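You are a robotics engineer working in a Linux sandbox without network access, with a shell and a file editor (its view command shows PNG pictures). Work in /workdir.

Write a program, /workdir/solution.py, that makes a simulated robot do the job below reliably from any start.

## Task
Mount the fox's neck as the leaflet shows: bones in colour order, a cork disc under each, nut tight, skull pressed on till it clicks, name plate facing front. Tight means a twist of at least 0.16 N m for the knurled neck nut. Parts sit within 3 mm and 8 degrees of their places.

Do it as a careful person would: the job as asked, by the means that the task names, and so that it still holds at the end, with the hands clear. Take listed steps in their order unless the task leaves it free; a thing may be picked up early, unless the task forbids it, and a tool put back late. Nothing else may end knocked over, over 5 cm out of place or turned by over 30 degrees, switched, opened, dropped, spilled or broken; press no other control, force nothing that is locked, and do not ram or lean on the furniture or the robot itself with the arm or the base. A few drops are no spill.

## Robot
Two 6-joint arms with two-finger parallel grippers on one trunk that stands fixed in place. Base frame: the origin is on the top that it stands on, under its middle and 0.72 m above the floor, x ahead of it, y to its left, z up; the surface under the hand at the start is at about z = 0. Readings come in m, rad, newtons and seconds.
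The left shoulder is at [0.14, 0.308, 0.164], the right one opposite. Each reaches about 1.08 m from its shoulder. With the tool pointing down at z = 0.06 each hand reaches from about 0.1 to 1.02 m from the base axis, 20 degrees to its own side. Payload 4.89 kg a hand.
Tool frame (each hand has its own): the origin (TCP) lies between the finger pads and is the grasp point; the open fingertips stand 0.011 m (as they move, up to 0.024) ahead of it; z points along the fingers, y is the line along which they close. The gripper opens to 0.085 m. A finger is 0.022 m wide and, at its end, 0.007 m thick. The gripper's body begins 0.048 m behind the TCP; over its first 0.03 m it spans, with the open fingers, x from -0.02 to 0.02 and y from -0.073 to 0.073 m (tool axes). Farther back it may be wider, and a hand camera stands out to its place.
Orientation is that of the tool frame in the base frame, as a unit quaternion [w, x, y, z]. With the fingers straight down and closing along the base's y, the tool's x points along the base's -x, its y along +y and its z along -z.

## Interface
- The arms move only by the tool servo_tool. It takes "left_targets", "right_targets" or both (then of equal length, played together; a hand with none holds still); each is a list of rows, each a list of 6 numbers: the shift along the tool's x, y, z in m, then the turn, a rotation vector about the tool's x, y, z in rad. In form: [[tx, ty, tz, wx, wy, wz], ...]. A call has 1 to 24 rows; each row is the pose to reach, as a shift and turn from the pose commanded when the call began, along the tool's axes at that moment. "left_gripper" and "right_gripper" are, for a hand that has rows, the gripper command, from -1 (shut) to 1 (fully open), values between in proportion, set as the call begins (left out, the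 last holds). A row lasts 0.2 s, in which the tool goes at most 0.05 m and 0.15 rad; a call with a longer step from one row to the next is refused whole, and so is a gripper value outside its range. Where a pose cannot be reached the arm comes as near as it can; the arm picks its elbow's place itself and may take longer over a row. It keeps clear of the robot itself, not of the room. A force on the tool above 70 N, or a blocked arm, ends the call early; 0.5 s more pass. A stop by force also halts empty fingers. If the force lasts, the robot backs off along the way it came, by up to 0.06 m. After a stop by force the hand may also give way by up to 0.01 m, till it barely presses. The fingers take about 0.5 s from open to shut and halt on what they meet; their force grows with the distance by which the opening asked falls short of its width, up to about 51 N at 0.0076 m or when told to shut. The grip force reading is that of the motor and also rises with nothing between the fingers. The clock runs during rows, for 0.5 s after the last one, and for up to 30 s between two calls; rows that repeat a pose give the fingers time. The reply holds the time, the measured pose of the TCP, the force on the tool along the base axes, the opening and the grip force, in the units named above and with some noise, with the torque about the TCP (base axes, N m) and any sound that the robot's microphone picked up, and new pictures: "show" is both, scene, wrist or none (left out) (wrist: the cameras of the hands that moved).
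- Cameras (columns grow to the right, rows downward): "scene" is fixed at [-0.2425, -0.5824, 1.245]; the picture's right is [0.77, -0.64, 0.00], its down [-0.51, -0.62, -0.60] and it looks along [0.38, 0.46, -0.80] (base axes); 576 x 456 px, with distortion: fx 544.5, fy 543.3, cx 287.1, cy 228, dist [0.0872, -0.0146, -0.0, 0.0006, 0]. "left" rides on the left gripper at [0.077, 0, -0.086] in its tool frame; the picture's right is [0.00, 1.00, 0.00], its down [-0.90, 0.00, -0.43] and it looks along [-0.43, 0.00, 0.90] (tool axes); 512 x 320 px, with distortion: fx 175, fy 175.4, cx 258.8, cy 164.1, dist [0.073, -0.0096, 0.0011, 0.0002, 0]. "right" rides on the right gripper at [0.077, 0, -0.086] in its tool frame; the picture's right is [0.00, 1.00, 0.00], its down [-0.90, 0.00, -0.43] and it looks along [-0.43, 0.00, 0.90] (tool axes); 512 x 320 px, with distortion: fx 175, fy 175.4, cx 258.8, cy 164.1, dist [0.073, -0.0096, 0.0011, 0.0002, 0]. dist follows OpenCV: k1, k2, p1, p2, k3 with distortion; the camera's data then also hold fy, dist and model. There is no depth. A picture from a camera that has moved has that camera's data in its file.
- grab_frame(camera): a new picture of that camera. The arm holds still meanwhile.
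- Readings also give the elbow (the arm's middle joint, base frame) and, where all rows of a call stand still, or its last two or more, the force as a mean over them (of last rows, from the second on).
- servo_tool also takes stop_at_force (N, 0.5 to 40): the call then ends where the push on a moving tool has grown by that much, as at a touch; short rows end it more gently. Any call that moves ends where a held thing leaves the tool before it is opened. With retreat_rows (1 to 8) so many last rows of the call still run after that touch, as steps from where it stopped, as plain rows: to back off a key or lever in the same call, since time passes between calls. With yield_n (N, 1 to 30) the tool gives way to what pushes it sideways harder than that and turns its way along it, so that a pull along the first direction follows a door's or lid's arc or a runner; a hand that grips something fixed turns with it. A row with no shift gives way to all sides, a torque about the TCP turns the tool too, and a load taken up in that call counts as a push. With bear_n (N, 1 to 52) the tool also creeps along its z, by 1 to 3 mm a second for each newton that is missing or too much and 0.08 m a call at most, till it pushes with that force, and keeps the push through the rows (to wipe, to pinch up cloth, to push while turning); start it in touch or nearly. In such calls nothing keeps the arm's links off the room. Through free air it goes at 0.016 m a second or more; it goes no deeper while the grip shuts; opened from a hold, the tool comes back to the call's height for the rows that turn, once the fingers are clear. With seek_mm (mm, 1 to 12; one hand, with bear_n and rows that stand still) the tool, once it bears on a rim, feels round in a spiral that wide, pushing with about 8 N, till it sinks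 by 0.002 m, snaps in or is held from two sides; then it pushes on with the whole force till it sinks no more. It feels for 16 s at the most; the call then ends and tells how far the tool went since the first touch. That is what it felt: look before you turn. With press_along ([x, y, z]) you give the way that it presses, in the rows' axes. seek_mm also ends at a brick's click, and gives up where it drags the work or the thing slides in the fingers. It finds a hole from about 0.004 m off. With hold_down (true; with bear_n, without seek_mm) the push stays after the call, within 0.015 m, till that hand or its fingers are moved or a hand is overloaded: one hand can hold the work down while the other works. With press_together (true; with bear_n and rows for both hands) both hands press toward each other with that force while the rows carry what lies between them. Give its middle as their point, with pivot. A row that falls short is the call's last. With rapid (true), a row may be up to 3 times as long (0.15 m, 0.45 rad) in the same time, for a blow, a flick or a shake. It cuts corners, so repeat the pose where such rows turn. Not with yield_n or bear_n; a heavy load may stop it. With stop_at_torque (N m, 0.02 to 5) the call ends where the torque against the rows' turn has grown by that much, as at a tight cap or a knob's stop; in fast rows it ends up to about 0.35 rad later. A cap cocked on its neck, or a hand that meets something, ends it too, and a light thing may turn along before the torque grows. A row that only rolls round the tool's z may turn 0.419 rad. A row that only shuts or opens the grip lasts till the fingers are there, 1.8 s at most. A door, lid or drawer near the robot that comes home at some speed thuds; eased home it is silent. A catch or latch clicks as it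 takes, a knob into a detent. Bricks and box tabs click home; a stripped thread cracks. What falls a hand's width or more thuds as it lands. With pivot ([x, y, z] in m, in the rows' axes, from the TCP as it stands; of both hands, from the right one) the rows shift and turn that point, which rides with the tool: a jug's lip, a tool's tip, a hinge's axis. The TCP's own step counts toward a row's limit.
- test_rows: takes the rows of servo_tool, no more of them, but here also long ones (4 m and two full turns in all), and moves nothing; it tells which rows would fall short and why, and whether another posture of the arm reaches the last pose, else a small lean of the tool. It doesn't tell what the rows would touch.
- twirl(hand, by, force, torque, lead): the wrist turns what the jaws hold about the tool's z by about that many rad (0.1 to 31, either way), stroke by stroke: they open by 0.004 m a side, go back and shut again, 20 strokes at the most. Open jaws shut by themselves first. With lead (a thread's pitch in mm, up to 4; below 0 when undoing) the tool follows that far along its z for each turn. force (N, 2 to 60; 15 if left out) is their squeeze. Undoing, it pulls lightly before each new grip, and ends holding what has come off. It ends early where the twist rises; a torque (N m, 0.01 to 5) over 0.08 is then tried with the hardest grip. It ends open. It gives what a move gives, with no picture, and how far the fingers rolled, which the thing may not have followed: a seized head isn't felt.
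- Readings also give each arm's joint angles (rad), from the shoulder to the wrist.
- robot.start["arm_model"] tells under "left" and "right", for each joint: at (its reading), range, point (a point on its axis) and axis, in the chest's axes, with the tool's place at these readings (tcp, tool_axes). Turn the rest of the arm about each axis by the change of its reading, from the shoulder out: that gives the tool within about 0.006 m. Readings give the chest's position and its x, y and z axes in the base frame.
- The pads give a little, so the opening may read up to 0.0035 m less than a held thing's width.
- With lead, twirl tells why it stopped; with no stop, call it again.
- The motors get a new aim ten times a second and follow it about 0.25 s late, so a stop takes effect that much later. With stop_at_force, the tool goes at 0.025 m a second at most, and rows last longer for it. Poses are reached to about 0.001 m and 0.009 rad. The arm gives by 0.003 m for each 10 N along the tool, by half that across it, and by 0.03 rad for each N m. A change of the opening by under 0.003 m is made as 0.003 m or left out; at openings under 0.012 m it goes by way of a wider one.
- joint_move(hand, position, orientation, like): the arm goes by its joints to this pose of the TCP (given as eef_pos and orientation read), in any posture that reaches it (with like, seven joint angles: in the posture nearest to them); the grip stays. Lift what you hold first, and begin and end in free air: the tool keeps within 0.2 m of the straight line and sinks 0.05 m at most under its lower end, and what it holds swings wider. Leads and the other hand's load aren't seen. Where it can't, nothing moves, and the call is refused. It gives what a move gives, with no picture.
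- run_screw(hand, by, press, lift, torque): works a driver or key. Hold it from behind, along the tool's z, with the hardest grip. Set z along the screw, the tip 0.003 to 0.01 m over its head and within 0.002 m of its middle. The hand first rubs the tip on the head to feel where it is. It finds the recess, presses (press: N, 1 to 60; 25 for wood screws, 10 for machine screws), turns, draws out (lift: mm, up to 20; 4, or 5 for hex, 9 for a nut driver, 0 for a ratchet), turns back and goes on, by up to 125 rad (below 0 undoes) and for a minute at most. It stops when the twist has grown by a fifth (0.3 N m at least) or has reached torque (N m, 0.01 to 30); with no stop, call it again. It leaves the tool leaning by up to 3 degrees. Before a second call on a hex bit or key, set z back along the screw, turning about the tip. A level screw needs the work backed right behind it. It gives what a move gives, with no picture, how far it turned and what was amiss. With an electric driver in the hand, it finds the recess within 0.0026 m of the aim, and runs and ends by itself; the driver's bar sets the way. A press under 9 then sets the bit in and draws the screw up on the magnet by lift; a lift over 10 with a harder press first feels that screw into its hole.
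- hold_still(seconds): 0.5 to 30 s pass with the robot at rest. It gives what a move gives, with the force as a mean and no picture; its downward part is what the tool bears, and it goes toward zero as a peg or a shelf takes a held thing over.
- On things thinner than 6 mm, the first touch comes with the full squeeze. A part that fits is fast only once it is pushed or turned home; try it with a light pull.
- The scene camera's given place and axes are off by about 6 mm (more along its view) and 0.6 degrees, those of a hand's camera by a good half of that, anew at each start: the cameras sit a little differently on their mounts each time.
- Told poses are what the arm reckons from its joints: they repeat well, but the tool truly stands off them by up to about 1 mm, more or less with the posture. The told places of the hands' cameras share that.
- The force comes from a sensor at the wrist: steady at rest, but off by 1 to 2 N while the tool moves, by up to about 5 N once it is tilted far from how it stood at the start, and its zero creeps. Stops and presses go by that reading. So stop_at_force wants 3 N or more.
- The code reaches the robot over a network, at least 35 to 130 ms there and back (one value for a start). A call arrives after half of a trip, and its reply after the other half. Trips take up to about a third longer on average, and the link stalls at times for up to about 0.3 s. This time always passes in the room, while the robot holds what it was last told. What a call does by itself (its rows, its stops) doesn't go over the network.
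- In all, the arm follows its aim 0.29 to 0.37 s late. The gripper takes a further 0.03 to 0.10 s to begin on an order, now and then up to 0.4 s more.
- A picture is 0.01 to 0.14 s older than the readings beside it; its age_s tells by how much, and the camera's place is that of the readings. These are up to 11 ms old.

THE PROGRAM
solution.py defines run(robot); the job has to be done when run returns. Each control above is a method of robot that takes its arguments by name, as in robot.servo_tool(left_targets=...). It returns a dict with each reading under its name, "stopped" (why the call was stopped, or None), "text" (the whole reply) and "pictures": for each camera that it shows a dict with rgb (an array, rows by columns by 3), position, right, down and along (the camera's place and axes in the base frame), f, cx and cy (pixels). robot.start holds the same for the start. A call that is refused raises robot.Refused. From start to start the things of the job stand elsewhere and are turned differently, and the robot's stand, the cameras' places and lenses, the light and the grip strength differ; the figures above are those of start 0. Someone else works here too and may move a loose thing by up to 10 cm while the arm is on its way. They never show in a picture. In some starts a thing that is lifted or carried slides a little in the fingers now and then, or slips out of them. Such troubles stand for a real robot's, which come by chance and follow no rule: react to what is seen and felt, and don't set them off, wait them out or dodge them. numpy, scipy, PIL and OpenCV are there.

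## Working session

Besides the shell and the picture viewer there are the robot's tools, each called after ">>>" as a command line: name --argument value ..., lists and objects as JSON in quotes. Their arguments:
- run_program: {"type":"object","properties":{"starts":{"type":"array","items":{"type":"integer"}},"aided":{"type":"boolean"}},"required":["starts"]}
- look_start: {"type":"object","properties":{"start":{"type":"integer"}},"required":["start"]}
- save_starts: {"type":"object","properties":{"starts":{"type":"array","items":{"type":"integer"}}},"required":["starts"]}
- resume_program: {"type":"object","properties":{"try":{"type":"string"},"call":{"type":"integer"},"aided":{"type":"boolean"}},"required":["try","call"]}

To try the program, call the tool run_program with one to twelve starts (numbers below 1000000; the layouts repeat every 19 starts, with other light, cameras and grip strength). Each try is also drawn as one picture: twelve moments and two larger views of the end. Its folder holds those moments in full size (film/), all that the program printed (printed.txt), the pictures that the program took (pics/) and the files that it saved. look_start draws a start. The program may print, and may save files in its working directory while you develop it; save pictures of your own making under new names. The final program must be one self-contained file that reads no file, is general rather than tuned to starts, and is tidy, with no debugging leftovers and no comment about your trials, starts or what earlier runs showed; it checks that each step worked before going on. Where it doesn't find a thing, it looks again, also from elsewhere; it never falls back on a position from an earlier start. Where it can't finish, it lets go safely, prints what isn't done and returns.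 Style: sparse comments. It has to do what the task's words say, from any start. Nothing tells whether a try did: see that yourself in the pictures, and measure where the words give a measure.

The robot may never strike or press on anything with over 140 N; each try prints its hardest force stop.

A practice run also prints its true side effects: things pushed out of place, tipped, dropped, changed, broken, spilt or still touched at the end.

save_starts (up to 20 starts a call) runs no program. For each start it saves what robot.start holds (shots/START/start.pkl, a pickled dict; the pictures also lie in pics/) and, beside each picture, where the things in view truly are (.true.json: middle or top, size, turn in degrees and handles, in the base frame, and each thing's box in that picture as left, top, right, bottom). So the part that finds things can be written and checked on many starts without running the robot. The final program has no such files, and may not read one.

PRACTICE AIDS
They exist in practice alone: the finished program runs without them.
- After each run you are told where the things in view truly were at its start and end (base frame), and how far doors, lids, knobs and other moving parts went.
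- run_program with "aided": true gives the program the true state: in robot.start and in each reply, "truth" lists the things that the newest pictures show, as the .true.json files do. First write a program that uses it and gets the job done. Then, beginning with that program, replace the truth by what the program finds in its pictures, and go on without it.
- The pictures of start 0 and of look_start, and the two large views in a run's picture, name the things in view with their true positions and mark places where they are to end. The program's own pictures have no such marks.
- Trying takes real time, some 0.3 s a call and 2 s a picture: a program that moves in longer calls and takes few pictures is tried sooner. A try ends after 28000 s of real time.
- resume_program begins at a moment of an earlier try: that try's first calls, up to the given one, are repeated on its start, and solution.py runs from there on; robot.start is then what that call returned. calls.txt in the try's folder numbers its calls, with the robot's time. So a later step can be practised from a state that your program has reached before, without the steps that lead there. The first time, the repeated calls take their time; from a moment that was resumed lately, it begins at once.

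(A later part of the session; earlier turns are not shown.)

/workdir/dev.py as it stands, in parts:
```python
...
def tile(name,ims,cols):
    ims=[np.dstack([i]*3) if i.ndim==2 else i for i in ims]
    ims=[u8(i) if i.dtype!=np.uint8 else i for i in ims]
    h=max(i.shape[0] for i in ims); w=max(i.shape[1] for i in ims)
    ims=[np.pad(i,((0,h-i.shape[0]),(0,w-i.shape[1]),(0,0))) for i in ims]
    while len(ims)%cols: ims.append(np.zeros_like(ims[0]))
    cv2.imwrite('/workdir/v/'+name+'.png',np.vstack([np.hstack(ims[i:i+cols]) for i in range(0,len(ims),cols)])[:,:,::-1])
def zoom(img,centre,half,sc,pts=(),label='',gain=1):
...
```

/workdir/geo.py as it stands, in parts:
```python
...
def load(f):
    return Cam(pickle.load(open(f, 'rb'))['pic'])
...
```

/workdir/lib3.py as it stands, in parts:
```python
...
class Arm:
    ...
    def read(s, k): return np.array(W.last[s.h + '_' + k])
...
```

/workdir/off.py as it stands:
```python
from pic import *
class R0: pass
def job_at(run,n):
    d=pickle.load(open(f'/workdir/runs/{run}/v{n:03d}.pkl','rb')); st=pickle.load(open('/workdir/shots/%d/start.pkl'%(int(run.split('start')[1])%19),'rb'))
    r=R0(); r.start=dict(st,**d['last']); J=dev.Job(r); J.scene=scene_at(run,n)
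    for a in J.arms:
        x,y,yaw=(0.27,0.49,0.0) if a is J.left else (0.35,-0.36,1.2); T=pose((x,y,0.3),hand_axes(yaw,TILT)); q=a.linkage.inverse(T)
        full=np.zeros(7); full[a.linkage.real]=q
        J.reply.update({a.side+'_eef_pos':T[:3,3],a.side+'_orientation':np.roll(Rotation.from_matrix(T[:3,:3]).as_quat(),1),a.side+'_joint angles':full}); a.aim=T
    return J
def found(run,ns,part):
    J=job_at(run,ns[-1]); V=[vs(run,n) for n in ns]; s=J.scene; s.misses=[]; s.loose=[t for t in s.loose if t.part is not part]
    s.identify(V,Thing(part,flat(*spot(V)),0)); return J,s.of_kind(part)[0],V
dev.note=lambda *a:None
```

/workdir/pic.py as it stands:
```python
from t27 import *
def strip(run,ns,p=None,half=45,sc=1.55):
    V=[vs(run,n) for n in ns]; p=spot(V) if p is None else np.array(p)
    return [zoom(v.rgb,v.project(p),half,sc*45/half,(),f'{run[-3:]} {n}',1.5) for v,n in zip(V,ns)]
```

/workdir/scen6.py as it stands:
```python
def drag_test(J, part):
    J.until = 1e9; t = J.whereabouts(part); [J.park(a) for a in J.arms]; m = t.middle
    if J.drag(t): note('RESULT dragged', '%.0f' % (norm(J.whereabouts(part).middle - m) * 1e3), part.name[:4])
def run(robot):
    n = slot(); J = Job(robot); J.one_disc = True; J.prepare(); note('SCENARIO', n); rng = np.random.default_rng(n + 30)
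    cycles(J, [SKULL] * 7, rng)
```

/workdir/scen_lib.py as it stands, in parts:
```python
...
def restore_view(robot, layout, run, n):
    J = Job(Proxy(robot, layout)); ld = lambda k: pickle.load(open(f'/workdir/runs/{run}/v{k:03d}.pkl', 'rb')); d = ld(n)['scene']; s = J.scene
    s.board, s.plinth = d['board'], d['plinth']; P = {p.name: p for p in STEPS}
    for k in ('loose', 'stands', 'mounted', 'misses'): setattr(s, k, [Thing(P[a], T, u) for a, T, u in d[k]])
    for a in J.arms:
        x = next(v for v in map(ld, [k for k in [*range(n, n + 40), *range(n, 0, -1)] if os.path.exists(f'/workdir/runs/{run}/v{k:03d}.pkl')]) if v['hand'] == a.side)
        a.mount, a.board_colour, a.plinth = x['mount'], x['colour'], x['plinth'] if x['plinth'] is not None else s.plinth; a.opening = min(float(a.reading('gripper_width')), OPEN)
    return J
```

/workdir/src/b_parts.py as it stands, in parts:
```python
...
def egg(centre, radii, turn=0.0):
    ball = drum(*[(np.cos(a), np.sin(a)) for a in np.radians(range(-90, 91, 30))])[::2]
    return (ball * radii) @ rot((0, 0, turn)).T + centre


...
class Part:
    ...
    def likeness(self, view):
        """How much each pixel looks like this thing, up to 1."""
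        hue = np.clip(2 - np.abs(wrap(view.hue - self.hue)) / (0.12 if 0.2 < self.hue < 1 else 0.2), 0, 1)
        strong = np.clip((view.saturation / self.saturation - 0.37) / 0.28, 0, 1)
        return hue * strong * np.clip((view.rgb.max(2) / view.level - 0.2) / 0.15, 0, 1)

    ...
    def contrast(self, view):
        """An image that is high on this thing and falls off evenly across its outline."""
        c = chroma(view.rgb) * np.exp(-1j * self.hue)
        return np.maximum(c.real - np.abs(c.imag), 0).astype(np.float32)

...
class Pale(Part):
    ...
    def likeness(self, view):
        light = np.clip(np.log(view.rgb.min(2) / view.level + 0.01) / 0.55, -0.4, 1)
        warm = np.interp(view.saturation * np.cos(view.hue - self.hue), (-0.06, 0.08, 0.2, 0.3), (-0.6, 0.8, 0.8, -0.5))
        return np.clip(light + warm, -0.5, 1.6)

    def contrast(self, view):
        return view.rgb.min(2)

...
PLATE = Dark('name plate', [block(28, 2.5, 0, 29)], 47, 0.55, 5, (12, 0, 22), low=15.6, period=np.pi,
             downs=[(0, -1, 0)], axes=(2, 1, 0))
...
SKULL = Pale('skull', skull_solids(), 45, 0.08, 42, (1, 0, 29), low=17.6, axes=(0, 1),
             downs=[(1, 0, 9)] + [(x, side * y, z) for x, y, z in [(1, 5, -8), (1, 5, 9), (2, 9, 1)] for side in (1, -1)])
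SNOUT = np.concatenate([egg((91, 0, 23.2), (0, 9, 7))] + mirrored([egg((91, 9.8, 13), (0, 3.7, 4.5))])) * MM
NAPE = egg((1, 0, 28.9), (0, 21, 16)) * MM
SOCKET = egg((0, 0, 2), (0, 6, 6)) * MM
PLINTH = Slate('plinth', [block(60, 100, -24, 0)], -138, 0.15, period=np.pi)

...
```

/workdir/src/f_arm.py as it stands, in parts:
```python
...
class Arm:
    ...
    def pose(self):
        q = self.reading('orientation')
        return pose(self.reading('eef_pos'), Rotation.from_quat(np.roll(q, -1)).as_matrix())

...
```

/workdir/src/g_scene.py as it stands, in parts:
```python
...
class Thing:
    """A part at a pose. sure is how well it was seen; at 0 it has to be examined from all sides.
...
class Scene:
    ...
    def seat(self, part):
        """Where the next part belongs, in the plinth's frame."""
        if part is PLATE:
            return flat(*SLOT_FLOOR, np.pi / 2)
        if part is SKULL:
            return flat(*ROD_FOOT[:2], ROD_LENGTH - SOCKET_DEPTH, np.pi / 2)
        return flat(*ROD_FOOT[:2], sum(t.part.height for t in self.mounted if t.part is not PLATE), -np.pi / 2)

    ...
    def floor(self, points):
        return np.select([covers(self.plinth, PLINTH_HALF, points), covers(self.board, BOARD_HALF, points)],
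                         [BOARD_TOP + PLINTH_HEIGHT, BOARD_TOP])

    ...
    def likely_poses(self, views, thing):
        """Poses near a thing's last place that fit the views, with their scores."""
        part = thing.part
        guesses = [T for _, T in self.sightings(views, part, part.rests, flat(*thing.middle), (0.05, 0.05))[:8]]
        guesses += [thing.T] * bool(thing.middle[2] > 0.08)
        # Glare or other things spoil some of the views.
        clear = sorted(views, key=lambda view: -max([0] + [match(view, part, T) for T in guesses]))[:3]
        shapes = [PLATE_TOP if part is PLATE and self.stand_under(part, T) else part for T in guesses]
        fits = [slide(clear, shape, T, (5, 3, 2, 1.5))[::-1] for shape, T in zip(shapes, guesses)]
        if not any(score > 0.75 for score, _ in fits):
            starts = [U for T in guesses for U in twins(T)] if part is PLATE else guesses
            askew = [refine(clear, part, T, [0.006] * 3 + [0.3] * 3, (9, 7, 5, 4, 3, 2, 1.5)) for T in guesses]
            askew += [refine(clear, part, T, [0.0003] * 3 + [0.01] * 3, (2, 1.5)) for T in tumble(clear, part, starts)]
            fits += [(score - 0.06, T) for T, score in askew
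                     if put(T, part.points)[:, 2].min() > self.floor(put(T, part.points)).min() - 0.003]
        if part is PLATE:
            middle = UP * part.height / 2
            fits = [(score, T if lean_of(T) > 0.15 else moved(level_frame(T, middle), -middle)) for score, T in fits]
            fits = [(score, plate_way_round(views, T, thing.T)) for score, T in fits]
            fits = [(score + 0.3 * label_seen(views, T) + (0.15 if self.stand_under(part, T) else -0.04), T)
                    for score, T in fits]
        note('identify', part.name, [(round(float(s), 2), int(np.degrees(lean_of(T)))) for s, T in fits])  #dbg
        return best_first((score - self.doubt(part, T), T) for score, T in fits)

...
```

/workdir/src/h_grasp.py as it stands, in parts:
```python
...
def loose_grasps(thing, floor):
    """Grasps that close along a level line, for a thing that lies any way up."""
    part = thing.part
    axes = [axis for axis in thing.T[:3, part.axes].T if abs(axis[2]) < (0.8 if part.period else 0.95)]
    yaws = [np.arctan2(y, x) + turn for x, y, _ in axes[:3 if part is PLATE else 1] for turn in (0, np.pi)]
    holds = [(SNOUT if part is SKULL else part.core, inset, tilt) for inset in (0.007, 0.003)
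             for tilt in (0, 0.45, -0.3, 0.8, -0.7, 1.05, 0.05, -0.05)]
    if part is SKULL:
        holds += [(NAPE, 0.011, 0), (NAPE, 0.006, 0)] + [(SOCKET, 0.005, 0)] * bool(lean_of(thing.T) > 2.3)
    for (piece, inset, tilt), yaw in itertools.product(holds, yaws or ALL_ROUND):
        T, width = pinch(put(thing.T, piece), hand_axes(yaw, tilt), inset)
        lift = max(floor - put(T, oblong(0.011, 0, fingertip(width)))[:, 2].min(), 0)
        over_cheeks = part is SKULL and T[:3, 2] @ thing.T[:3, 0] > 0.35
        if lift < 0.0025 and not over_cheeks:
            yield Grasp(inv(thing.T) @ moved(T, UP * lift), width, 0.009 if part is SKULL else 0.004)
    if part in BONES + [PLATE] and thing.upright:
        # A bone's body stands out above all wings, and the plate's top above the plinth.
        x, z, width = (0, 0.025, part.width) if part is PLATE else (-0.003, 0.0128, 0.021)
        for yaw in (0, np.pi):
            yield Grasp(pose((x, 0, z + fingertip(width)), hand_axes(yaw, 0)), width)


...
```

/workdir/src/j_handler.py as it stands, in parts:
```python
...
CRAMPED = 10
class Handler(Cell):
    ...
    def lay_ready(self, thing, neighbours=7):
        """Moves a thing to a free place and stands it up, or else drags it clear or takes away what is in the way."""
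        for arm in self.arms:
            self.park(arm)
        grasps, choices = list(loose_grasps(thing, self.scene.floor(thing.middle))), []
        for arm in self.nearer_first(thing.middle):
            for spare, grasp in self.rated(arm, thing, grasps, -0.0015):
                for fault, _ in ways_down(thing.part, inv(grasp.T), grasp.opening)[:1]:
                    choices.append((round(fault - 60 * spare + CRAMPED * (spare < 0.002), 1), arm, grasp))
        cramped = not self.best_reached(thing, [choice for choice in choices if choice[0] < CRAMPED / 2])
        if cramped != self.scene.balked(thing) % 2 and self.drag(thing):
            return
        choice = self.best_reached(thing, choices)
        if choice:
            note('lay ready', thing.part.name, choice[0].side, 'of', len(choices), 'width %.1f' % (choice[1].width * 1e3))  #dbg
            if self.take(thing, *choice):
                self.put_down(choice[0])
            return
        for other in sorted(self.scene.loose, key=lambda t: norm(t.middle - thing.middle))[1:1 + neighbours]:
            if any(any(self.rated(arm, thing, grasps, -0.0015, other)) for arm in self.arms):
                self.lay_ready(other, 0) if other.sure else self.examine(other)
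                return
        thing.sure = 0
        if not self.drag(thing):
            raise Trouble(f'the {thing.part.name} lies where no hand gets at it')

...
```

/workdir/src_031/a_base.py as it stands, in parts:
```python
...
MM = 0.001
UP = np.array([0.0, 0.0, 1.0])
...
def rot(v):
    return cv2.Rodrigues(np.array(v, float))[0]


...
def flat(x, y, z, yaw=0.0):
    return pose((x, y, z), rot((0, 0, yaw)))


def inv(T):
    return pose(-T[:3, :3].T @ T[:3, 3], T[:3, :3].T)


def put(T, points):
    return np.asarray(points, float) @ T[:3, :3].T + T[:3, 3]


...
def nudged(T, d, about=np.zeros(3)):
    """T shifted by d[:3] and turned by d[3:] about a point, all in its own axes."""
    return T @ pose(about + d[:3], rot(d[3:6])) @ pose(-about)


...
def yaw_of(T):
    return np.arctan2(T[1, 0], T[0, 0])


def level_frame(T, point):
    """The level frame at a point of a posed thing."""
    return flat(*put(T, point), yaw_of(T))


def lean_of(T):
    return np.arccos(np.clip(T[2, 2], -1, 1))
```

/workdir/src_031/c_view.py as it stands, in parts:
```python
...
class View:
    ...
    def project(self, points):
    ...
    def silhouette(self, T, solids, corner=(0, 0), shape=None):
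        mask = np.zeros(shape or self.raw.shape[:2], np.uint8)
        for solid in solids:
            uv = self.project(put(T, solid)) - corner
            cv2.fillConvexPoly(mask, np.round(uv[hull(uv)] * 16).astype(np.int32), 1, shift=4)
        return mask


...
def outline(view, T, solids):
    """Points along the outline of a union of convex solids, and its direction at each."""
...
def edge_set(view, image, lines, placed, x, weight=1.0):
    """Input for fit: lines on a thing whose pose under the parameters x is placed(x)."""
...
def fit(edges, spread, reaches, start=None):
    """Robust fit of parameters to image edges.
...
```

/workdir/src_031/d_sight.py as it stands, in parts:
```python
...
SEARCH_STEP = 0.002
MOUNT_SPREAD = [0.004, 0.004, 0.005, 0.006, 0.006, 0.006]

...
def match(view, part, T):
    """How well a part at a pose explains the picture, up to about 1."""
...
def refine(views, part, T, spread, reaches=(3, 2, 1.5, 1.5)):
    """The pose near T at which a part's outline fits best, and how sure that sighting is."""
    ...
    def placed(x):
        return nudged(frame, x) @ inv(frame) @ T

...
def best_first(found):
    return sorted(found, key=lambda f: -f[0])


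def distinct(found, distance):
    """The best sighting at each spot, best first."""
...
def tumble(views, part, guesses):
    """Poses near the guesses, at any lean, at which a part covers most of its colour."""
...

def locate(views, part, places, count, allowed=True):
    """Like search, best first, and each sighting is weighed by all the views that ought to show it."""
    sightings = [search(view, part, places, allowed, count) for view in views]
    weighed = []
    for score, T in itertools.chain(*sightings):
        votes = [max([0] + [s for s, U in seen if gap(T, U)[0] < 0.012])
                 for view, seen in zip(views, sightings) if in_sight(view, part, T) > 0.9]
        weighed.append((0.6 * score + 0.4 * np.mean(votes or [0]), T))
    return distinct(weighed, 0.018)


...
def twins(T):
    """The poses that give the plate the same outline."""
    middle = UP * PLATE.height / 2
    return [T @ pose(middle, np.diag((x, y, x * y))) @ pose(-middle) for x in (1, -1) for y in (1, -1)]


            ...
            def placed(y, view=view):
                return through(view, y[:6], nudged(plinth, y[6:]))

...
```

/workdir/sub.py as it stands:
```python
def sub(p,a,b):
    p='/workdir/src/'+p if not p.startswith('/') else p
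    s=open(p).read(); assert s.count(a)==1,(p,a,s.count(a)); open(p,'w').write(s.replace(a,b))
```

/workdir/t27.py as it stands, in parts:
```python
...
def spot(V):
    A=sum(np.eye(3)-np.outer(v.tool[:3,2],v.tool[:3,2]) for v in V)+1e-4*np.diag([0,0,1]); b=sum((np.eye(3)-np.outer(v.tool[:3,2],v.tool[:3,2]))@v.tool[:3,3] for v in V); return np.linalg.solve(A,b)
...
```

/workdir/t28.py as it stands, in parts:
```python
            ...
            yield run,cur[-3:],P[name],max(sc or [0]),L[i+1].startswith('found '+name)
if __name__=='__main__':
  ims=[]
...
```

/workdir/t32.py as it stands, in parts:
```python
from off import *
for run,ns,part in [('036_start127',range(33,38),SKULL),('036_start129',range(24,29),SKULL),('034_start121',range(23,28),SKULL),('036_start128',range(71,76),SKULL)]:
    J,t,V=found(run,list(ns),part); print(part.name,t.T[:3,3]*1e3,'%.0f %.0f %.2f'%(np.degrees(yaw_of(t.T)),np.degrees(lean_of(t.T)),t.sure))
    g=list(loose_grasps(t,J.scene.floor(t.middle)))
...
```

```bash
cd /workdir && cat > t33.py <<'E'
from off import *
SETS=[('037_start130',33),('037_start131',24),('037_start131',62),('037_start133',114),('037_start132',52),('037_start132',58),('037_start133',100),('037_start131',15),('037_start131',53),('037_start132',43),('036_start129',24),('034_start120',67)]
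def truth(run,n):
    for k in range(n,n+5):
        for t in pickle.load(open(f'/workdir/runs/{run}/v{k:03d}.pkl','rb'))['truth'] or []:
            if 'skull' in str(t.get('name','')): return {k:v for k,v in t.items() if k not in('name','box')}
def best(run,n):
    J=job_at(run,n+4); V=[vs(run,k) for k in range(n,n+5)]; s=J.scene; s.misses=[]; s.loose=[t for t in s.loose if t.part is not SKULL]
    return s.likely_poses(V,Thing(SKULL,flat(*spot(V)-[0.01,0,0.029]),0)),V,J
def draw(V,T,label):
    ims=[]
    for v in V:
        im=np.ascontiguousarray(np.clip(v.rgb*1.3,0,1)); m=v.silhouette(T,SKULL.solids); e=m-cv2.erode(m,np.ones((2,2),np.uint8)); im[e>0]=0.5*im[e>0]+[0.5,0,0]
        ims.append(zoom(im,v.project(put(T,(0.04,0,0.025))),85,1.5,(),label))
    return ims
if __name__=='__main__':
    ims=[]
    for run,n in SETS[:4]:
        f,V,J=best(run,n); T=f[0][1]; print(run,n,'%.2f'%f[0][0],put(T,(0.047,0,0.023))*1e3,'%.0f %.0f'%(np.degrees(yaw_of(T)),np.degrees(lean_of(T))),truth(run,n))
        ims+=draw(V,T,run[-3:]+' %d'%n)
    tile('c',ims,5)
E
python3 t33.py 2>&1 | head -20
```

```text
037_start130 33 0.33 [371.17  86.58  28.56] -104 150 None
037_start131 24 0.42 [440.42  70.81  28.56] 70 150 None
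037_start131 62 0.51 [461.31 200.3   28.56] 110 150 None
037_start133 114 0.45 [392.24  96.18  34.77] 58 57 None
```

View /workdir/v/c.png

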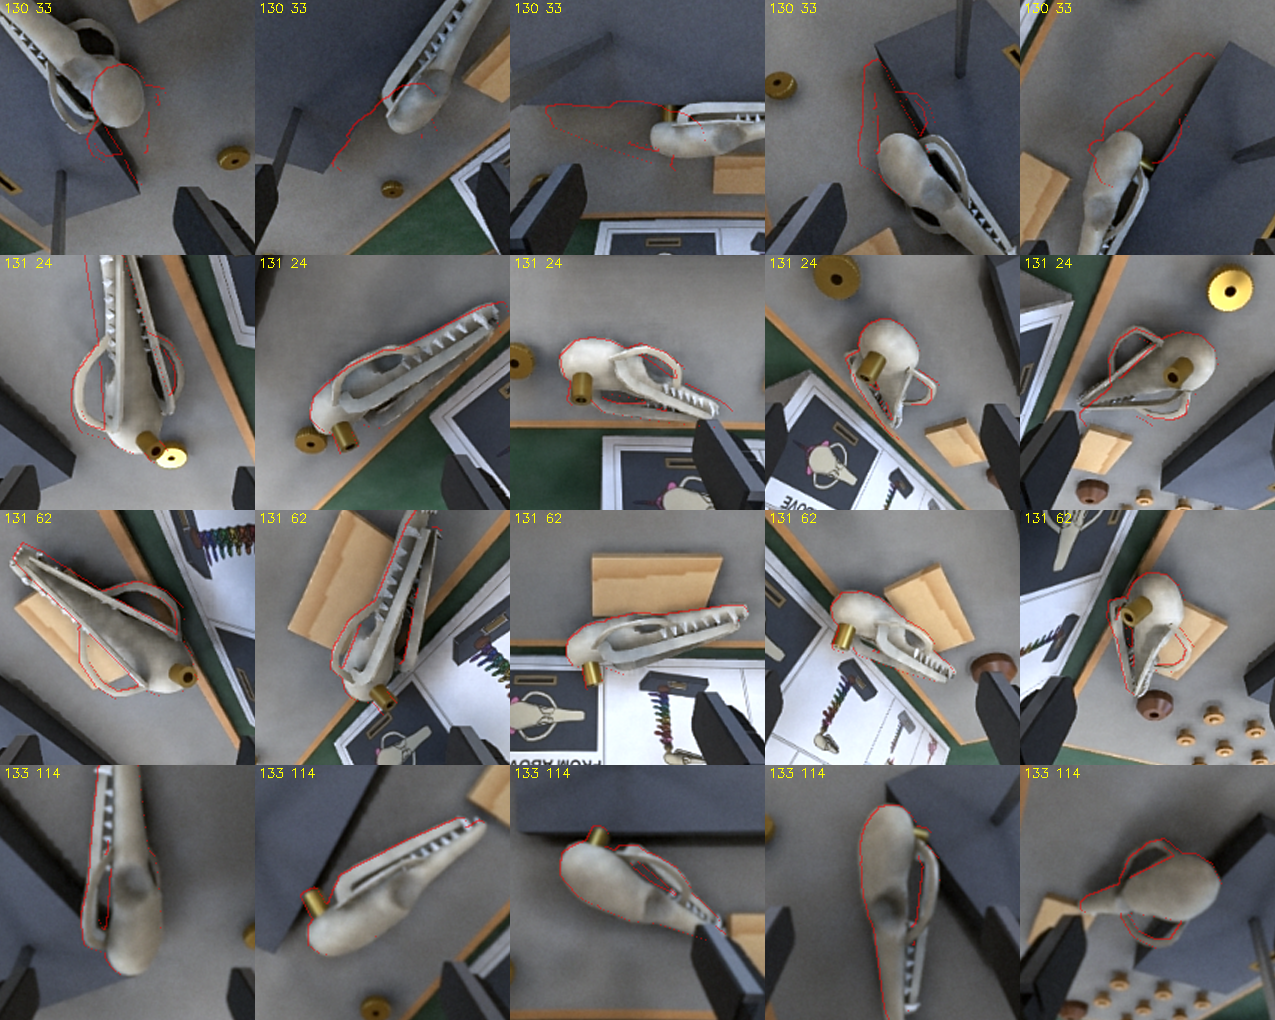

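```bash
cd /workdir && cat > t34.py <<'E'
from t33 import *
import multiprocessing as mp
def parts(V,T):
    images=[SKULL.contrast(v) for v in V]; fr=level_frame(T,SKULL.grip); placed=lambda x: nudged(fr,x)@inv(fr)@T
    x,share=fit(lambda x:[edge_set(v,im,outline(v,placed(x),SKULL.solids),placed,x) for v,im in zip(V,images)],[1e-5]*6,(1.5,))
    return share,np.mean([match(v,SKULL,T) for v in V])
def job(a):
    run,n=a; t0=time.time(); f,V,J=best(run,n); t1=time.time(); out=[]
    for s,T in distinct(f,0.02)[:2]:
        for flip in (0,np.pi):
            c=put(T,(0.01,0,0.029)); U=pose(c,rot((0,0,flip)))@pose(-c)@T
            for roll in np.radians(range(0,360,40)):
                out.append(refine(V[::2],SKULL,nudged(U,np.r_[0,0,0,roll,0,0],np.array([0,0,0.027])),[0.006]*3+[0.3]*3,(12,9,6,4,2.5,1.5))[::-1])
    out=best_first(refine(V,SKULL,T,[0.006]*3+[0.3]*3,(7,5,4,3,2,1.5))[::-1] for s,T in best_first(out)[:4])
    T=out[0][1]; print(run[-3:],n,'old %.2f'%f[0][0],'(%.2f %.2f)'%parts(V,f[0][1]),'new',[round(float(s),2) for s,_ in out],'(%.2f %.2f)'%parts(V,T),T[:3,3]*1e3,'%.0f %.0f'%(np.degrees(yaw_of(T)),np.degrees(lean_of(T))),'%.0f %.0f s'%(t1-t0,time.time()-t1),flush=True)
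    return T
if __name__=='__main__':
    cv2.setNumThreads(1)
    R=mp.Pool(2).map(job,SETS,1); pickle.dump(R,open('skullref.pkl','wb'))
    ims=[]
    for (run,n),T in zip(SETS,R):
        v=vs(run,n+2); ims+=draw([v],T,run[-3:]+' %d'%n)+[zoom(np.dstack([(SKULL.likeness(v)+0.5)/2.1]*3).astype(np.float32),v.project(put(T,(0.04,0,0.025))),85,1.5)]
    tile('c',ims,6)
E
OMP_NUM_THREADS=1 OPENBLAS_NUM_THREADS=1 python3 t34.py 2>&1 | head -20
```

```text
131 24 old 0.42 (0.29 0.39) new [0.59, 0.59, 0.33, 0.31] (0.61 0.56) [435.73  27.38  53.99] 67 152 30 11 s
130 33 old 0.33 (0.28 0.33) new [0.32, 0.31, 0.29, 0.26] (0.33 0.33) [354.87 115.16  11.36] -95 73 40 11 s
131 62 old 0.51 (0.39 0.49) new [0.49, 0.49, 0.49, 0.35] (0.46 0.52) [489.4  162.62  50.4 ] 112 147 35 11 s
133 114 old 0.45 (0.47 0.45) new [0.52, 0.52, 0.52, 0.52] (0.56 0.49) [351.36  64.49  33.01] 59 56 31 11 s
132 58 old 0.38 (0.28 0.49) new [0.72, 0.72, 0.59, 0.49] (0.65 0.79) [453.88  33.72  54.09] -166 174 16 11 s
132 52 old 0.57 (0.51 0.56) new [0.53, 0.53, 0.53, 0.53] (0.49 0.56) [447.72 154.26  61.46] 117 150 26 11 s
131 15 old 0.32 (0.18 0.39) new [0.36, 0.33, 0.31, 0.23] (0.30 0.45) [413.75  31.85   6.45] 60 22 15 12 s
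133 100 old 0.39 (0.45 0.42) new [0.45, 0.45, 0.45, 0.45] (0.48 0.44) [351.59  65.21  30.6 ] 58 55 33 12 s
131 53 old 0.27 (0.44 0.06) new [0.25, 0.21, 0.21, 0.2] (0.25 0.15) [ 382.37 -258.09   42.82] 155 123 12 13 s
132 43 old 0.32 (0.22 0.33) new [0.6, 0.6, 0.35, 0.3] (0.57 0.63) [448.55 153.24  62.65] 118 152 9 12 s
129 24 old 0.50 (0.61 0.42) new [0.51, 0.5, 0.33, 0.31] (0.61 0.42) [477.17 128.24  53.67] 91 152 31 12 s
120 67 old 0.44 (0.43 0.58) new [0.53, 0.53, 0.53, 0.53] (0.48 0.59) [395.12  89.21  17.02] 58 46 26 12 s
```

View /workdir/v/c.png

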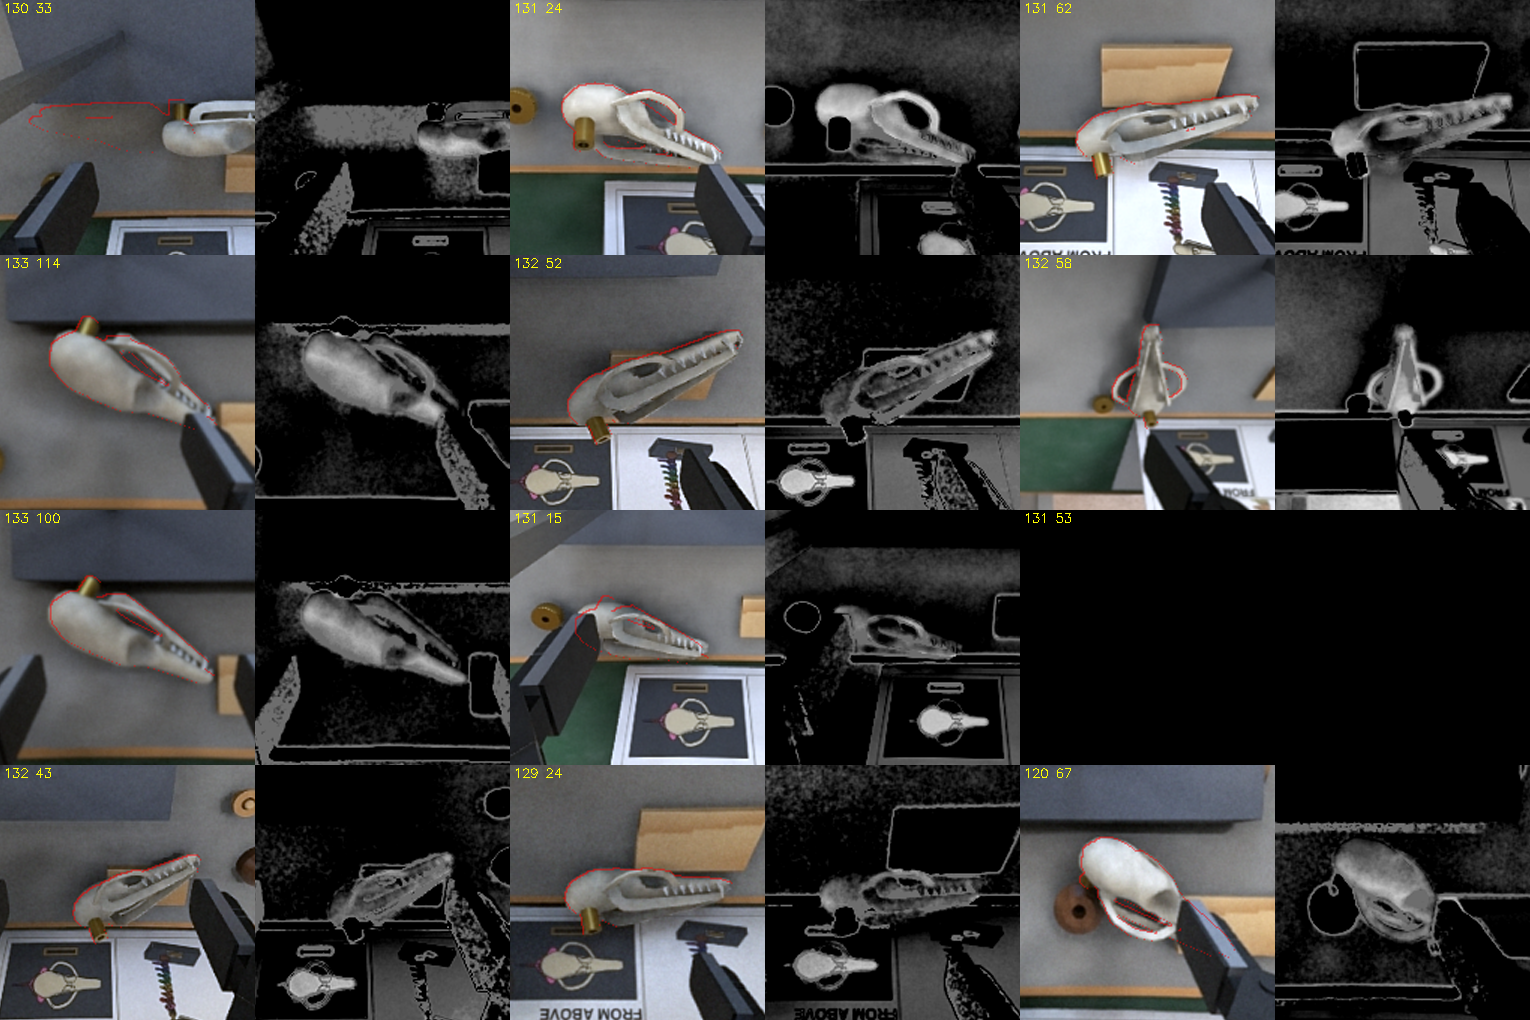

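```bash
cd /workdir && grep -A5 'take skull \[48\|take skull \[491' runs/037_start131/log.txt | cut -c1-110 | awk 'NR%7==1||NR%7==5'; grep -A6 'take skull \[454.1\|take skull \[437.9\|take skull \[447.2' runs/037_start132/log.txt | cut -c1-150 | awk 'NR%8==1||NR%8==5||NR%8==6'; cat > e.py <<'E'
from sub import sub
sub('b_parts.py','/ 0.55, -0.4, 1)','/ 0.55, -0.9, 1)')
sub('d_sight.py','''def locate(''','''def rolled(views, guesses):
    """The skull's best fits when each guess is rolled about its length and turned end for end."""
    fits, middle = [], SKULL.core.mean(0)
    for T, turn, roll in itertools.product(guesses, (0, np.pi), np.radians(range(0, 360, 40))):
        start = pose(put(T, middle), rot(UP * turn) @ T[:3, :3] @ rot((roll, 0, 0))) @ pose(-middle)
        fits.append(refine(views, SKULL, start, ANY_WAY, (12, 9, 6, 4, 2.5, 1.5))[::-1])
    return [T for _, T in best_first(fits)[:3]]


def locate(''')
sub('d_sight.py','MOUNT_SPREAD =','ANY_WAY = [0.006] * 3 + [0.3] * 3\nMOUNT_SPREAD =')
sub('g_scene.py','''            askew = [refine(clear, part, T, [0.006] * 3 + [0.3] * 3, (9, 7, 5, 4, 3, 2, 1.5)) for T in guesses]
            askew += [refine(clear, part, T, [0.0003] * 3 + [0.01] * 3, (2, 1.5)) for T in tumble(clear, part, starts)]
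            fits += [(score - 0.06, T) for T, score in askew
''','''            tumbled = tumble(clear, part, starts)
            guesses += rolled(views, guesses[:3] + tumbled) if part is SKULL else []
            askew = [refine(clear, part, T, ANY_WAY, (9, 7, 5, 4, 3, 2, 1.5)) for T in guesses]
            askew += [refine(clear, part, T, [0.0003] * 3 + [0.01] * 3, (2, 1.5)) for T in tumbled]
            fits += [(score - 0.06 * (part is not SKULL), T) for T, score in askew
''')
E
python3 e.py; cat > t35.py <<'E'
from t33 import *
import multiprocessing as mp
def job(a):
    run,n=a; t0=time.time(); f,V,J=best(run,n); T=f[0][1] if f else np.eye(4)
    print(run[-3:],n,[round(float(s),2) for s,_ in f[:4]],T[:3,3]*1e3,'%.0f %.0f'%(np.degrees(yaw_of(T)),np.degrees(lean_of(T))),'%.0f s'%(time.time()-t0),flush=True); return T
if __name__=='__main__':
    cv2.setNumThreads(1); mp.Pool(2).map(job,SETS+[('037_start130',47),('037_start133',119)],1)
E
OMP_NUM_THREADS=1 OPENBLAS_NUM_THREADS=1 python3 t35.py 2>&1 | head -20
```

```text
take skull [487.8 162.7  53.1] [ -94.3 -133.6   39.4] yaw 1.94 tilt -0.00
 726.4 l 3 T [487.5 162.9  73.7] e [0.6 0.6 2.8] F [1.2 0.8 6.1] w 0.0
take skull [487.5 166.8  53.1] [ -95.1 -132.8   39.2] yaw 1.92 tilt 0.00
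 802.7 l 3 T [488.4 165.   76.5] e [ 1.7 -1.3  5.6] F [ 2.1 -2.1 12.1] w 0.0
take skull [491.  168.3  53.1] [ -90.6 -136.8   40.1] yaw 2.00 tilt 0.00
 882.1 l 3 T [491.3 167.8  73.7] e [1.2 0.  2.8] F [ 3.  -0.3  5.9] w 0.0
take skull [481.3 175.2  60.9] [ 67.3 159.2 -47.3] yaw 2.40 tilt 0.00
 961.9 l 3 T [475.9 162.2  47.8] e [0.6 0.1 0.3] F [0.2 0.1 0.7] w 41.2
take skull [447.2 153.3  62.5] [ -94.9 -144.8   42.8] yaw 2.03 tilt 0.00
 583.1 l 3 T [439.  143.4  48.8] e [ 0.4 -0.   0.4] F [ 0.1 -0.4  1.1] w 41.2
 585.5 l 8 P [447.  153.3 122.2] e [-0.  -0.1  0.1] F [ 0.2  0.2 -0.6] w 41.2
take skull [454.1  34.6  53.6] [  21.8 -175.3   -5.7] yaw 0.25 tilt -0.30
 660.7 r 3 T [364.3  12.9  66.8] e [0.4 0.4 4.5] F [ 1.6 -0.6 11.4] w 21.6
 663.0 r 8 P [453.4  33.1 108.2] e [-0.5  0.  -0.3] F [1.  0.9 0.5] w 15.2 stopped in row 8 (right hand): the held thing left the tool; the commanded 
take skull [437.9  27.   51.1] [  14.1 -171.6   -4.6] yaw -2.97 tilt 0.05
 734.0 r 3 T [354.5  13.6  73.6] e [0.4 0.1 2.1] F [2.2 0.3 5. ] w 22.1
 735.2 r 8 P [437.5  25.9  73.7] e [ -0.    0.  -34.5] F [ 0.7  0.1 -0.6] w 14.5 stopped in row 4 (right hand): the held thing left the tool; the comm
130 33 [0.49, 0.38, 0.38, 0.37] [356.34 119.22  14.03] 100 51 71 s
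131 24 [0.42, 0.35, 0.32, 0.29] [436.09  24.43  53.11] 69 150 81 s
131 62 [0.5, 0.46, 0.46, 0.45] [487.05 161.92  53.11] 110 150 78 s
133 114 [0.56, 0.55, 0.55, 0.55] [350.43  64.79  32.7 ] 58 57 75 s
132 58 [0.72, 0.72, 0.71, 0.4] [454.07  34.11  53.4 ] -166 175 61 s
132 52 [0.62, 0.62, 0.62, 0.62] [446.49 153.45  62.42] 115 152 69 s
131 15 [0.35, 0.29, 0.28, 0.28] [531.36 115.11  21.08] 11 36 56 s
133 100 [0.58, 0.58, 0.58, 0.57] [351.92  65.01  30.97] 59 54 78 s
131 53 [0.33, 0.22, 0.22, 0.2] [ 363.59 -218.54   58.82] -35 174 63 s
132 43 [0.32, 0.31, 0.29, 0.29] [390.07 162.97  59.9 ] -41 113 55 s
129 24 [0.53, 0.53, 0.53, 0.35] [477.75 128.29  53.31] 91 151 70 s
120 67 [0.61, 0.6, 0.6, 0.6] [396.53  86.7   22.54] 59 51 72 s
130 47 [0.27, 0.26, 0.25, 0.23] [ 199.5  -511.41   47.7 ] -175 95 85 s
133 119 [0.32, 0.31, 0.3, 0.29] [ 199.98 -521.37   43.83] -179 91 89 s
```

```bash
cd /workdir && cat > e.py <<'E'
from sub import sub
sub('b_parts.py','SOCKET = egg((0, 0, 2), (0, 6, 6)) * MM\n','')
sub('h_grasp.py',' + [(SOCKET, 0.005, 0)] * bool(lean_of(thing.T) > 2.3)','')
sub('h_grasp.py','0.009 if part is SKULL else 0.004','0.009 if piece is SNOUT else 0.004')
sub('j_handler.py','''                    choices.append((round(fault - 60 * spare + CRAMPED * (spare < 0.002), 1), arm, grasp))
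''','''                    cost = fault + 100 * grasp.leeway - 60 * spare + CRAMPED * (spare < 0.002)
                    choices.append((round(cost, 1), arm, grasp))
''')
E
python3 e.py; cat > t36.py <<'E'
from t33 import *
R=pickle.load(open('skullref.pkl','rb'))
_r=dev.rolled
def r(views,g):
    for T in g: print('  guess',T[:3,3]*1e3,'%.0f %.0f'%(np.degrees(yaw_of(T)),np.degrees(lean_of(T))))
    o=_r(views,g)
    for T in o: print('  rolled',T[:3,3]*1e3,'%.0f %.0f'%(np.degrees(yaw_of(T)),np.degrees(lean_of(T))),'%.2f'%refine(views,SKULL,T,[1e-5]*6,(1.5,))[1],put(T,SKULL.points)[:,2].min())
    return o
dev.rolled=r
i=int(sys.argv[1]); f,V,J=best(*SETS[i]); print(refine(V,SKULL,R[i],[1e-5]*6,(1.5,))[1],put(R[i],SKULL.points)[:,2].min())
E
export OMP_NUM_THREADS=1 OPENBLAS_NUM_THREADS=1; python3 t36.py 1 > o1.txt 2>&1 & python3 t36.py 9 > o2.txt 2>&1; wait; head -12 o1.txt o2.txt
```

```text
==> o1.txt <==
  guess [434.4   24.47  53.11] 68 150
  guess [342.52 288.81  56.98] 35 174
  guess [423.75  29.51  56.98] 67 174
  guess [ 428.77 -163.3    71.15] -70 158
  guess [340.1  297.24  56.68] 102 145
  guess [ 428.53 -189.73   66.93] -158 121
  rolled [435.72  27.37  54.01] 67 152 0.57 0.00554835625430157
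  rolled [435.72  27.37  54.  ] 67 152 0.57 0.005544483041868727
  rolled [435.71  27.38  54.03] 67 152 0.57 0.005550654603201602
0.5713621076482424 0.005535371415915924

==> o2.txt <==
  guess [413.08 212.07  55.64] -57 96
  guess [453.97 160.99  55.64] 124 96
  guess [376.98 170.16  55.64] -42 96
  guess [447.66 147.5   36.36] -12 115
  guess [428.28 184.87  58.81] -26 110
  guess [440.66 168.22  56.4 ] -10 125
  rolled [450.57 177.19  41.66] -28 103 0.32 -0.067440543016721
  rolled [419.4  133.79  16.7 ] 115 48 0.30 0.0052391002851824835
  rolled [453.44 158.95  51.17] 120 98 0.29 0.008248265402719161
0.5920556757397585 0.01384120814512945
```

```bash
cd /workdir && cat > e.py <<'E'
s=open('src/g_scene.py').read()
a=s.index('        if not any(score > 0.75'); b=s.index('        if part is PLATE:\n            middle')
s=s[:a]+'''        if not any(score > 0.75 for score, _ in fits):
            handicap, sunk = (0, 0.006) if part is SKULL else (0.06, 0.003)
            fits += [(score - handicap, T) for T, score in askew(views if part is SKULL else clear, part, guesses)
                     if put(T, part.points)[:, 2].min() > self.floor(put(T, part.points)).min() - sunk]
'''+s[b:]
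open('src/g_scene.py','w').write(s)
from sub import sub
sub('d_sight.py','''def locate(''','''def askew(views, part, guesses):
    """Fits near the guesses at any lean, as refine gives them."""
    if part is SKULL:
        guesses, close = guesses + rolled(views, guesses[:5]), []
    else:
        close = tumble(views, part, [U for T in guesses for U in twins(T)] if part is PLATE else guesses)
    return ([refine(views, part, T, ANY_WAY, (9, 7, 5, 4, 3, 2, 1.5)) for T in guesses]
            + [refine(views, part, T, [0.0003] * 3 + [0.01] * 3, (2, 1.5)) for T in close])


def locate(''')
E
python3 e.py; OMP_NUM_THREADS=1 OPENBLAS_NUM_THREADS=1 python3 t35.py 2>&1 | head -20; rm -rf scen_slots; mkdir scen_slots; chmod 777 scen_slots; sed -i 's/+ 520/+ 750/' scen4.py; ./build.sh "scen4.py scen6.py"
```

```text
130 33 [0.52, 0.52, 0.52, 0.37] [356.08 118.76  14.14] 100 53 63 s
131 24 [0.57, 0.57, 0.57, 0.57] [435.72  27.37  53.99] 67 152 68 s
131 62 [0.5, 0.48, 0.47, 0.47] [487.05 161.92  53.11] 110 150 72 s
133 114 [0.57, 0.57, 0.57, 0.57] [351.36  64.47  33.  ] 59 56 68 s
132 58 [0.7, 0.7, 0.58, 0.47] [453.89  33.72  54.08] -166 174 53 s
132 52 [0.5, 0.5, 0.5, 0.5] [447.77 154.    61.45] 117 150 60 s
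131 15 [0.28, 0.27, 0.27, 0.27] [526.52 112.33  20.76] 10 28 46 s
133 100 [0.52, 0.52, 0.52, 0.52] [351.57  65.25  30.56] 58 55 68 s
132 43 [0.32, 0.29, 0.29, 0.28] [418.49 133.77  17.04] 114 48 31 s
131 53 [0.2, 0.2, 0.17, 0.16] [ 432.36 -138.27   15.52] 70 33 55 s
129 24 [0.47, 0.47, 0.47, 0.47] [477.18 128.25  53.67] 91 152 63 s
120 67 [0.57, 0.57, 0.57, 0.56] [395.13  89.21  17.11] 58 46 64 s
130 47 [0.26, 0.25, 0.24, 0.23] [ 200.3  -515.35   46.64] -177 96 77 s
133 119 [0.31, 0.3, 0.29, 0.27] [ 146.15 -481.73    6.52] -8 33 79 s
2224 solution.py
```

>>> run_program --starts '[134,135,136,137]' --aided true

```text
start 134: the program ran to its end; ended at 850 s after 206 calls; force stops 0; side effects: none; picture: runs/038_start134/film.png
truly, at the start (base frame, m): slate plinth middle [0.29, 0.11, 0.126], turned -90.0 degrees; wooden collar middle [0.454, 0.299, 0.018], turned -108.0 degrees; cork disc middle [0.22, 0.275, 0.02], turned -90.0 degrees; purple neck bone middle [0.367, -0.401, 0.018], turned -90.0 degrees; cork disc middle [0.22, 0.335, 0.02], turned -90.0 degrees; blue neck bone middle [0.291, -0.308, 0.018], turned -90.0 degrees; cork disc middle [0.22, 0.395, 0.02], turned -90.0 degrees; teal neck bone middle [0.443, -0.305, 0.018], turned -90.0 degrees; cork disc middle [0.28, 0.275, 0.02], turned -90.0 degrees; green neck bone middle [0.215, -0.303, 0.018], turned -90.0 degrees; cork disc middle [0.28, 0.335, 0.02], turned -90.0 degrees; yellow neck bone middle [0.367, -0.302, 0.018], turned -90.0 degrees; cork disc middle [0.28, 0.395, 0.02], turned -90.0 degrees; orange neck bone middle [0.215, -0.389, 0.018], turned -90.0 degrees; cork disc middle [0.34, 0.275, 0.02], turned -90.0 degrees; red neck bone middle [0.215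, -0.206, 0.018], turned -90.0 degrees
truly, at the end (base frame, m): slate plinth middle [0.29, 0.11, 0.126], turned -90.0 degrees; wooden collar middle [0.454, 0.299, 0.018], turned -108.0 degrees; cork disc middle [0.22, 0.275, 0.02], turned -90.0 degrees; purple neck bone middle [0.367, -0.401, 0.018], turned -90.0 degrees; cork disc middle [0.22, 0.335, 0.02], turned -90.0 degrees; blue neck bone middle [0.291, -0.308, 0.018], turned -90.0 degrees; cork disc middle [0.22, 0.395, 0.02], turned -90.0 degrees; teal neck bone middle [0.443, -0.305, 0.018], turned -90.0 degrees; cork disc middle [0.28, 0.275, 0.02], turned -90.0 degrees; green neck bone middle [0.215, -0.303, 0.018], turned -90.0 degrees; cork disc middle [0.28, 0.335, 0.02], turned -90.0 degrees; yellow neck bone middle [0.367, -0.302, 0.018], turned -90.0 degrees; cork disc middle [0.28, 0.395, 0.02], turned -90.0 degrees; orange neck bone middle [0.215, -0.389, 0.018], turned -90.0 degrees; cork disc middle [0.34, 0.275, 0.02], turned -90.0 degrees; red neck bone middle [0.215, -0.206, 0.018], turned -90.0 degrees

start 135: the program ran to its end; ended at 1232 s after 384 calls; force stops 0; side effects: vixen skull is still touched; vixen skull was dropped, not set down; picture: runs/038_start135/film.png
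truly, at the start (base frame, m): slate plinth middle [0.29, 0.11, 0.126], turned -90.0 degrees; wooden collar middle [0.433, 0.396, 0.018], turned -109.0 degrees; cork disc middle [0.22, 0.275, 0.02], turned -90.0 degrees; purple neck bone middle [0.358, -0.38, 0.018], turned -102.0 degrees; cork disc middle [0.22, 0.335, 0.02], turned -90.0 degrees; blue neck bone middle [0.291, -0.308, 0.018], turned -90.0 degrees; cork disc middle [0.22, 0.395, 0.02], turned -90.0 degrees; teal neck bone middle [0.443, -0.305, 0.018], turned -90.0 degrees; cork disc middle [0.28, 0.275, 0.02], turned -90.0 degrees; green neck bone middle [0.215, -0.303, 0.018], turned -90.0 degrees; cork disc middle [0.28, 0.335, 0.02], turned -90.0 degrees; yellow neck bone middle [0.367, -0.302, 0.018], turned -90.0 degrees; cork disc middle [0.28, 0.395, 0.02], turned -90.0 degrees; orange neck bone middle [0.215, -0.389, 0.018], turned -90.0 degrees; cork disc middle [0.34, 0.275, 0.02], turned -90.0 degrees; red neck bone middle [0.215, -0.206, 0.018], turned -90.0 degrees
truly, at the end (base frame, m): slate plinth middle [0.29, 0.11, 0.126], turned -90.0 degrees; wooden collar middle [0.433, 0.396, 0.018], turned -109.0 degrees; cork disc middle [0.22, 0.275, 0.02], turned -90.0 degrees; purple neck bone middle [0.358, -0.38, 0.018], turned -102.0 degrees; cork disc middle [0.22, 0.335, 0.02], turned -90.0 degrees; blue neck bone middle [0.291, -0.308, 0.018], turned -90.0 degrees; cork disc middle [0.22, 0.395, 0.02], turned -90.0 degrees; teal neck bone middle [0.443, -0.305, 0.018], turned -90.0 degrees; cork disc middle [0.28, 0.275, 0.02], turned -90.0 degrees; green neck bone middle [0.215, -0.303, 0.018], turned -90.0 degrees; cork disc middle [0.28, 0.335, 0.02], turned -90.0 degrees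; yellow neck bone middle [0.367, -0.302, 0.018], turned -90.0 degrees; cork disc middle [0.28, 0.395, 0.02], turned -90.0 degrees; orange neck bone middle [0.215, -0.389, 0.018], turned -90.0 degrees; cork disc middle [0.34, 0.275, 0.02], turned -90.0 degrees; red neck bone middle [0.215, -0.206, 0.018], turned -90.0 degrees

start 136: the program ran to its end; ended at 1231 s after 414 calls; force stops 0; side effects: vixen skull is still touched; vixen skull was dropped, not set down; picture: runs/038_start136/film.png
truly, at the start (base frame, m): slate plinth middle [0.29, 0.11, 0.126], turned -90.0 degrees; wooden collar middle [0.399, 0.375, 0.018], turned 3.0 degrees; cork disc middle [0.22, 0.275, 0.02], turned -90.0 degrees; purple neck bone middle [0.367, -0.401, 0.018], turned -90.0 degrees; cork disc middle [0.22, 0.335, 0.02], turned -90.0 degrees; blue neck bone middle [0.291, -0.308, 0.018], turned -90.0 degrees; cork disc middle [0.22, 0.395, 0.02], turned -90.0 degrees; teal neck bone middle [0.443, -0.305, 0.018], turned -90.0 degrees; cork disc middle [0.28, 0.275, 0.02], turned -90.0 degrees; cork disc middle [0.28, 0.335, 0.02], turned -90.0 degrees; yellow neck bone middle [0.38, -0.296, 0.018], turned 76.0 degrees; cork disc middle [0.28, 0.395, 0.02], turned -90.0 degrees; cork disc middle [0.34, 0.275, 0.02], turned -90.0 degrees; cork disc middle [0.34, 0.335, 0.02], turned -90.0 degrees; pink neck bone middle [0.291, -0.386, 0.018], turned -90.0 degrees; knurled neck nut middle [0.448, -0.019, 0.016], turned -45.0 degrees
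truly, at the end (base frame, m): slate plinth middle [0.29, 0.11, 0.126], turned -90.0 degrees; wooden collar middle [0.399, 0.375, 0.018], turned 3.0 degrees; cork disc middle [0.22, 0.275, 0.02], turned -90.0 degrees; purple neck bone middle [0.367, -0.401, 0.018], turned -90.0 degrees; cork disc middle [0.22, 0.335, 0.02], turned -90.0 degrees; blue neck bone middle [0.291, -0.308, 0.018], turned -90.0 degrees; cork disc middle [0.22, 0.395, 0.02], turned -90.0 degrees; teal neck bone middle [0.443, -0.305, 0.018], turned -90.0 degrees; cork disc middle [0.28, 0.275, 0.02], turned -90.0 degrees; green neck bone middle [0.215, -0.303, 0.018], turned -90.0 degrees; cork disc middle [0.28, 0.335, 0.02], turned -90.0 degrees; yellow neck bone middle [0.38, -0.296, 0.018], turned 76.0 degrees; cork disc middle [0.28, 0.395, 0.02], turned -90.0 degrees; orange neck bone middle [0.215, -0.389, 0.018], turned -90.0 degrees; cork disc middle [0.34, 0.275, 0.02], turned -90.0 degrees; red neck bone middle [0.215, -0.206, 0.018], turned -90.0 degrees

start 137: the program ran to its end; ended at 1211 s after 376 calls; force stops 1, the hardest at 70 N; side effects: vixen skull is still touched; picture: runs/038_start137/film.png
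truly, at the start (base frame, m): slate plinth middle [0.29, 0.11, 0.126], turned -90.0 degrees; wooden collar middle [0.366, 0.412, 0.018], turned -31.0 degrees; purple neck bone middle [0.395, -0.391, 0.018], turned 12.0 degrees; blue neck bone middle [0.291, -0.308, 0.018], turned -90.0 degrees; teal neck bone middle [0.443, -0.305, 0.018], turned -90.0 degrees; cork disc middle [0.28, 0.275, 0.02], turned -90.0 degrees; green neck bone middle [0.215, -0.303, 0.018], turned -90.0 degrees; cork disc middle [0.28, 0.335, 0.02], turned -90.0 degrees; yellow neck bone middle [0.365, -0.279, 0.018], turned 14.0 degrees; cork disc middle [0.28, 0.395, 0.02], turned -90.0 degrees; orange neck bone middle [0.215, -0.389, 0.018], turned -90.0 degrees; cork disc middle [0.34, 0.275, 0.02], turned -90.0 degrees; cork disc middle [0.34, 0.335, 0.02], turned -90.0 degrees; pink neck bone middle [0.291, -0.386, 0.018], turned -90.0 degrees; fox name plate middle [0.192, 0.11, 0.029], turned -90.0 degrees; knurled neck nut middle [0.423, -0.017, 0.016], turned 92.0 degrees
truly, at the end (base frame, m): slate plinth middle [0.29, 0.11, 0.126], turned -90.0 degrees; wooden collar middle [0.366, 0.412, 0.018], turned -31.0 degrees; cork disc middle [0.22, 0.275, 0.02], turned -90.0 degrees; purple neck bone middle [0.395, -0.391, 0.018], turned 12.0 degrees; blue neck bone middle [0.291, -0.308, 0.018], turned -90.0 degrees; teal neck bone middle [0.443, -0.305, 0.018], turned -90.0 degrees; cork disc middle [0.28, 0.275, 0.02], turned -90.0 degrees; green neck bone middle [0.215, -0.303, 0.018], turned -90.0 degrees; cork disc middle [0.28, 0.335, 0.02], turned -90.0 degrees; yellow neck bone middle [0.365, -0.279, 0.018], turned 14.0 degrees; cork disc middle [0.28, 0.395, 0.02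], turned -90.0 degrees; orange neck bone middle [0.215, -0.389, 0.018], turned -90.0 degrees; cork disc middle [0.34, 0.275, 0.02], turned -90.0 degrees; red neck bone middle [0.215, -0.206, 0.018], turned -90.0 degrees; cork disc middle [0.34, 0.335, 0.02], turned -90.0 degrees; pink neck bone middle [0.291, -0.386, 0.018], turned -90.0 degrees
```

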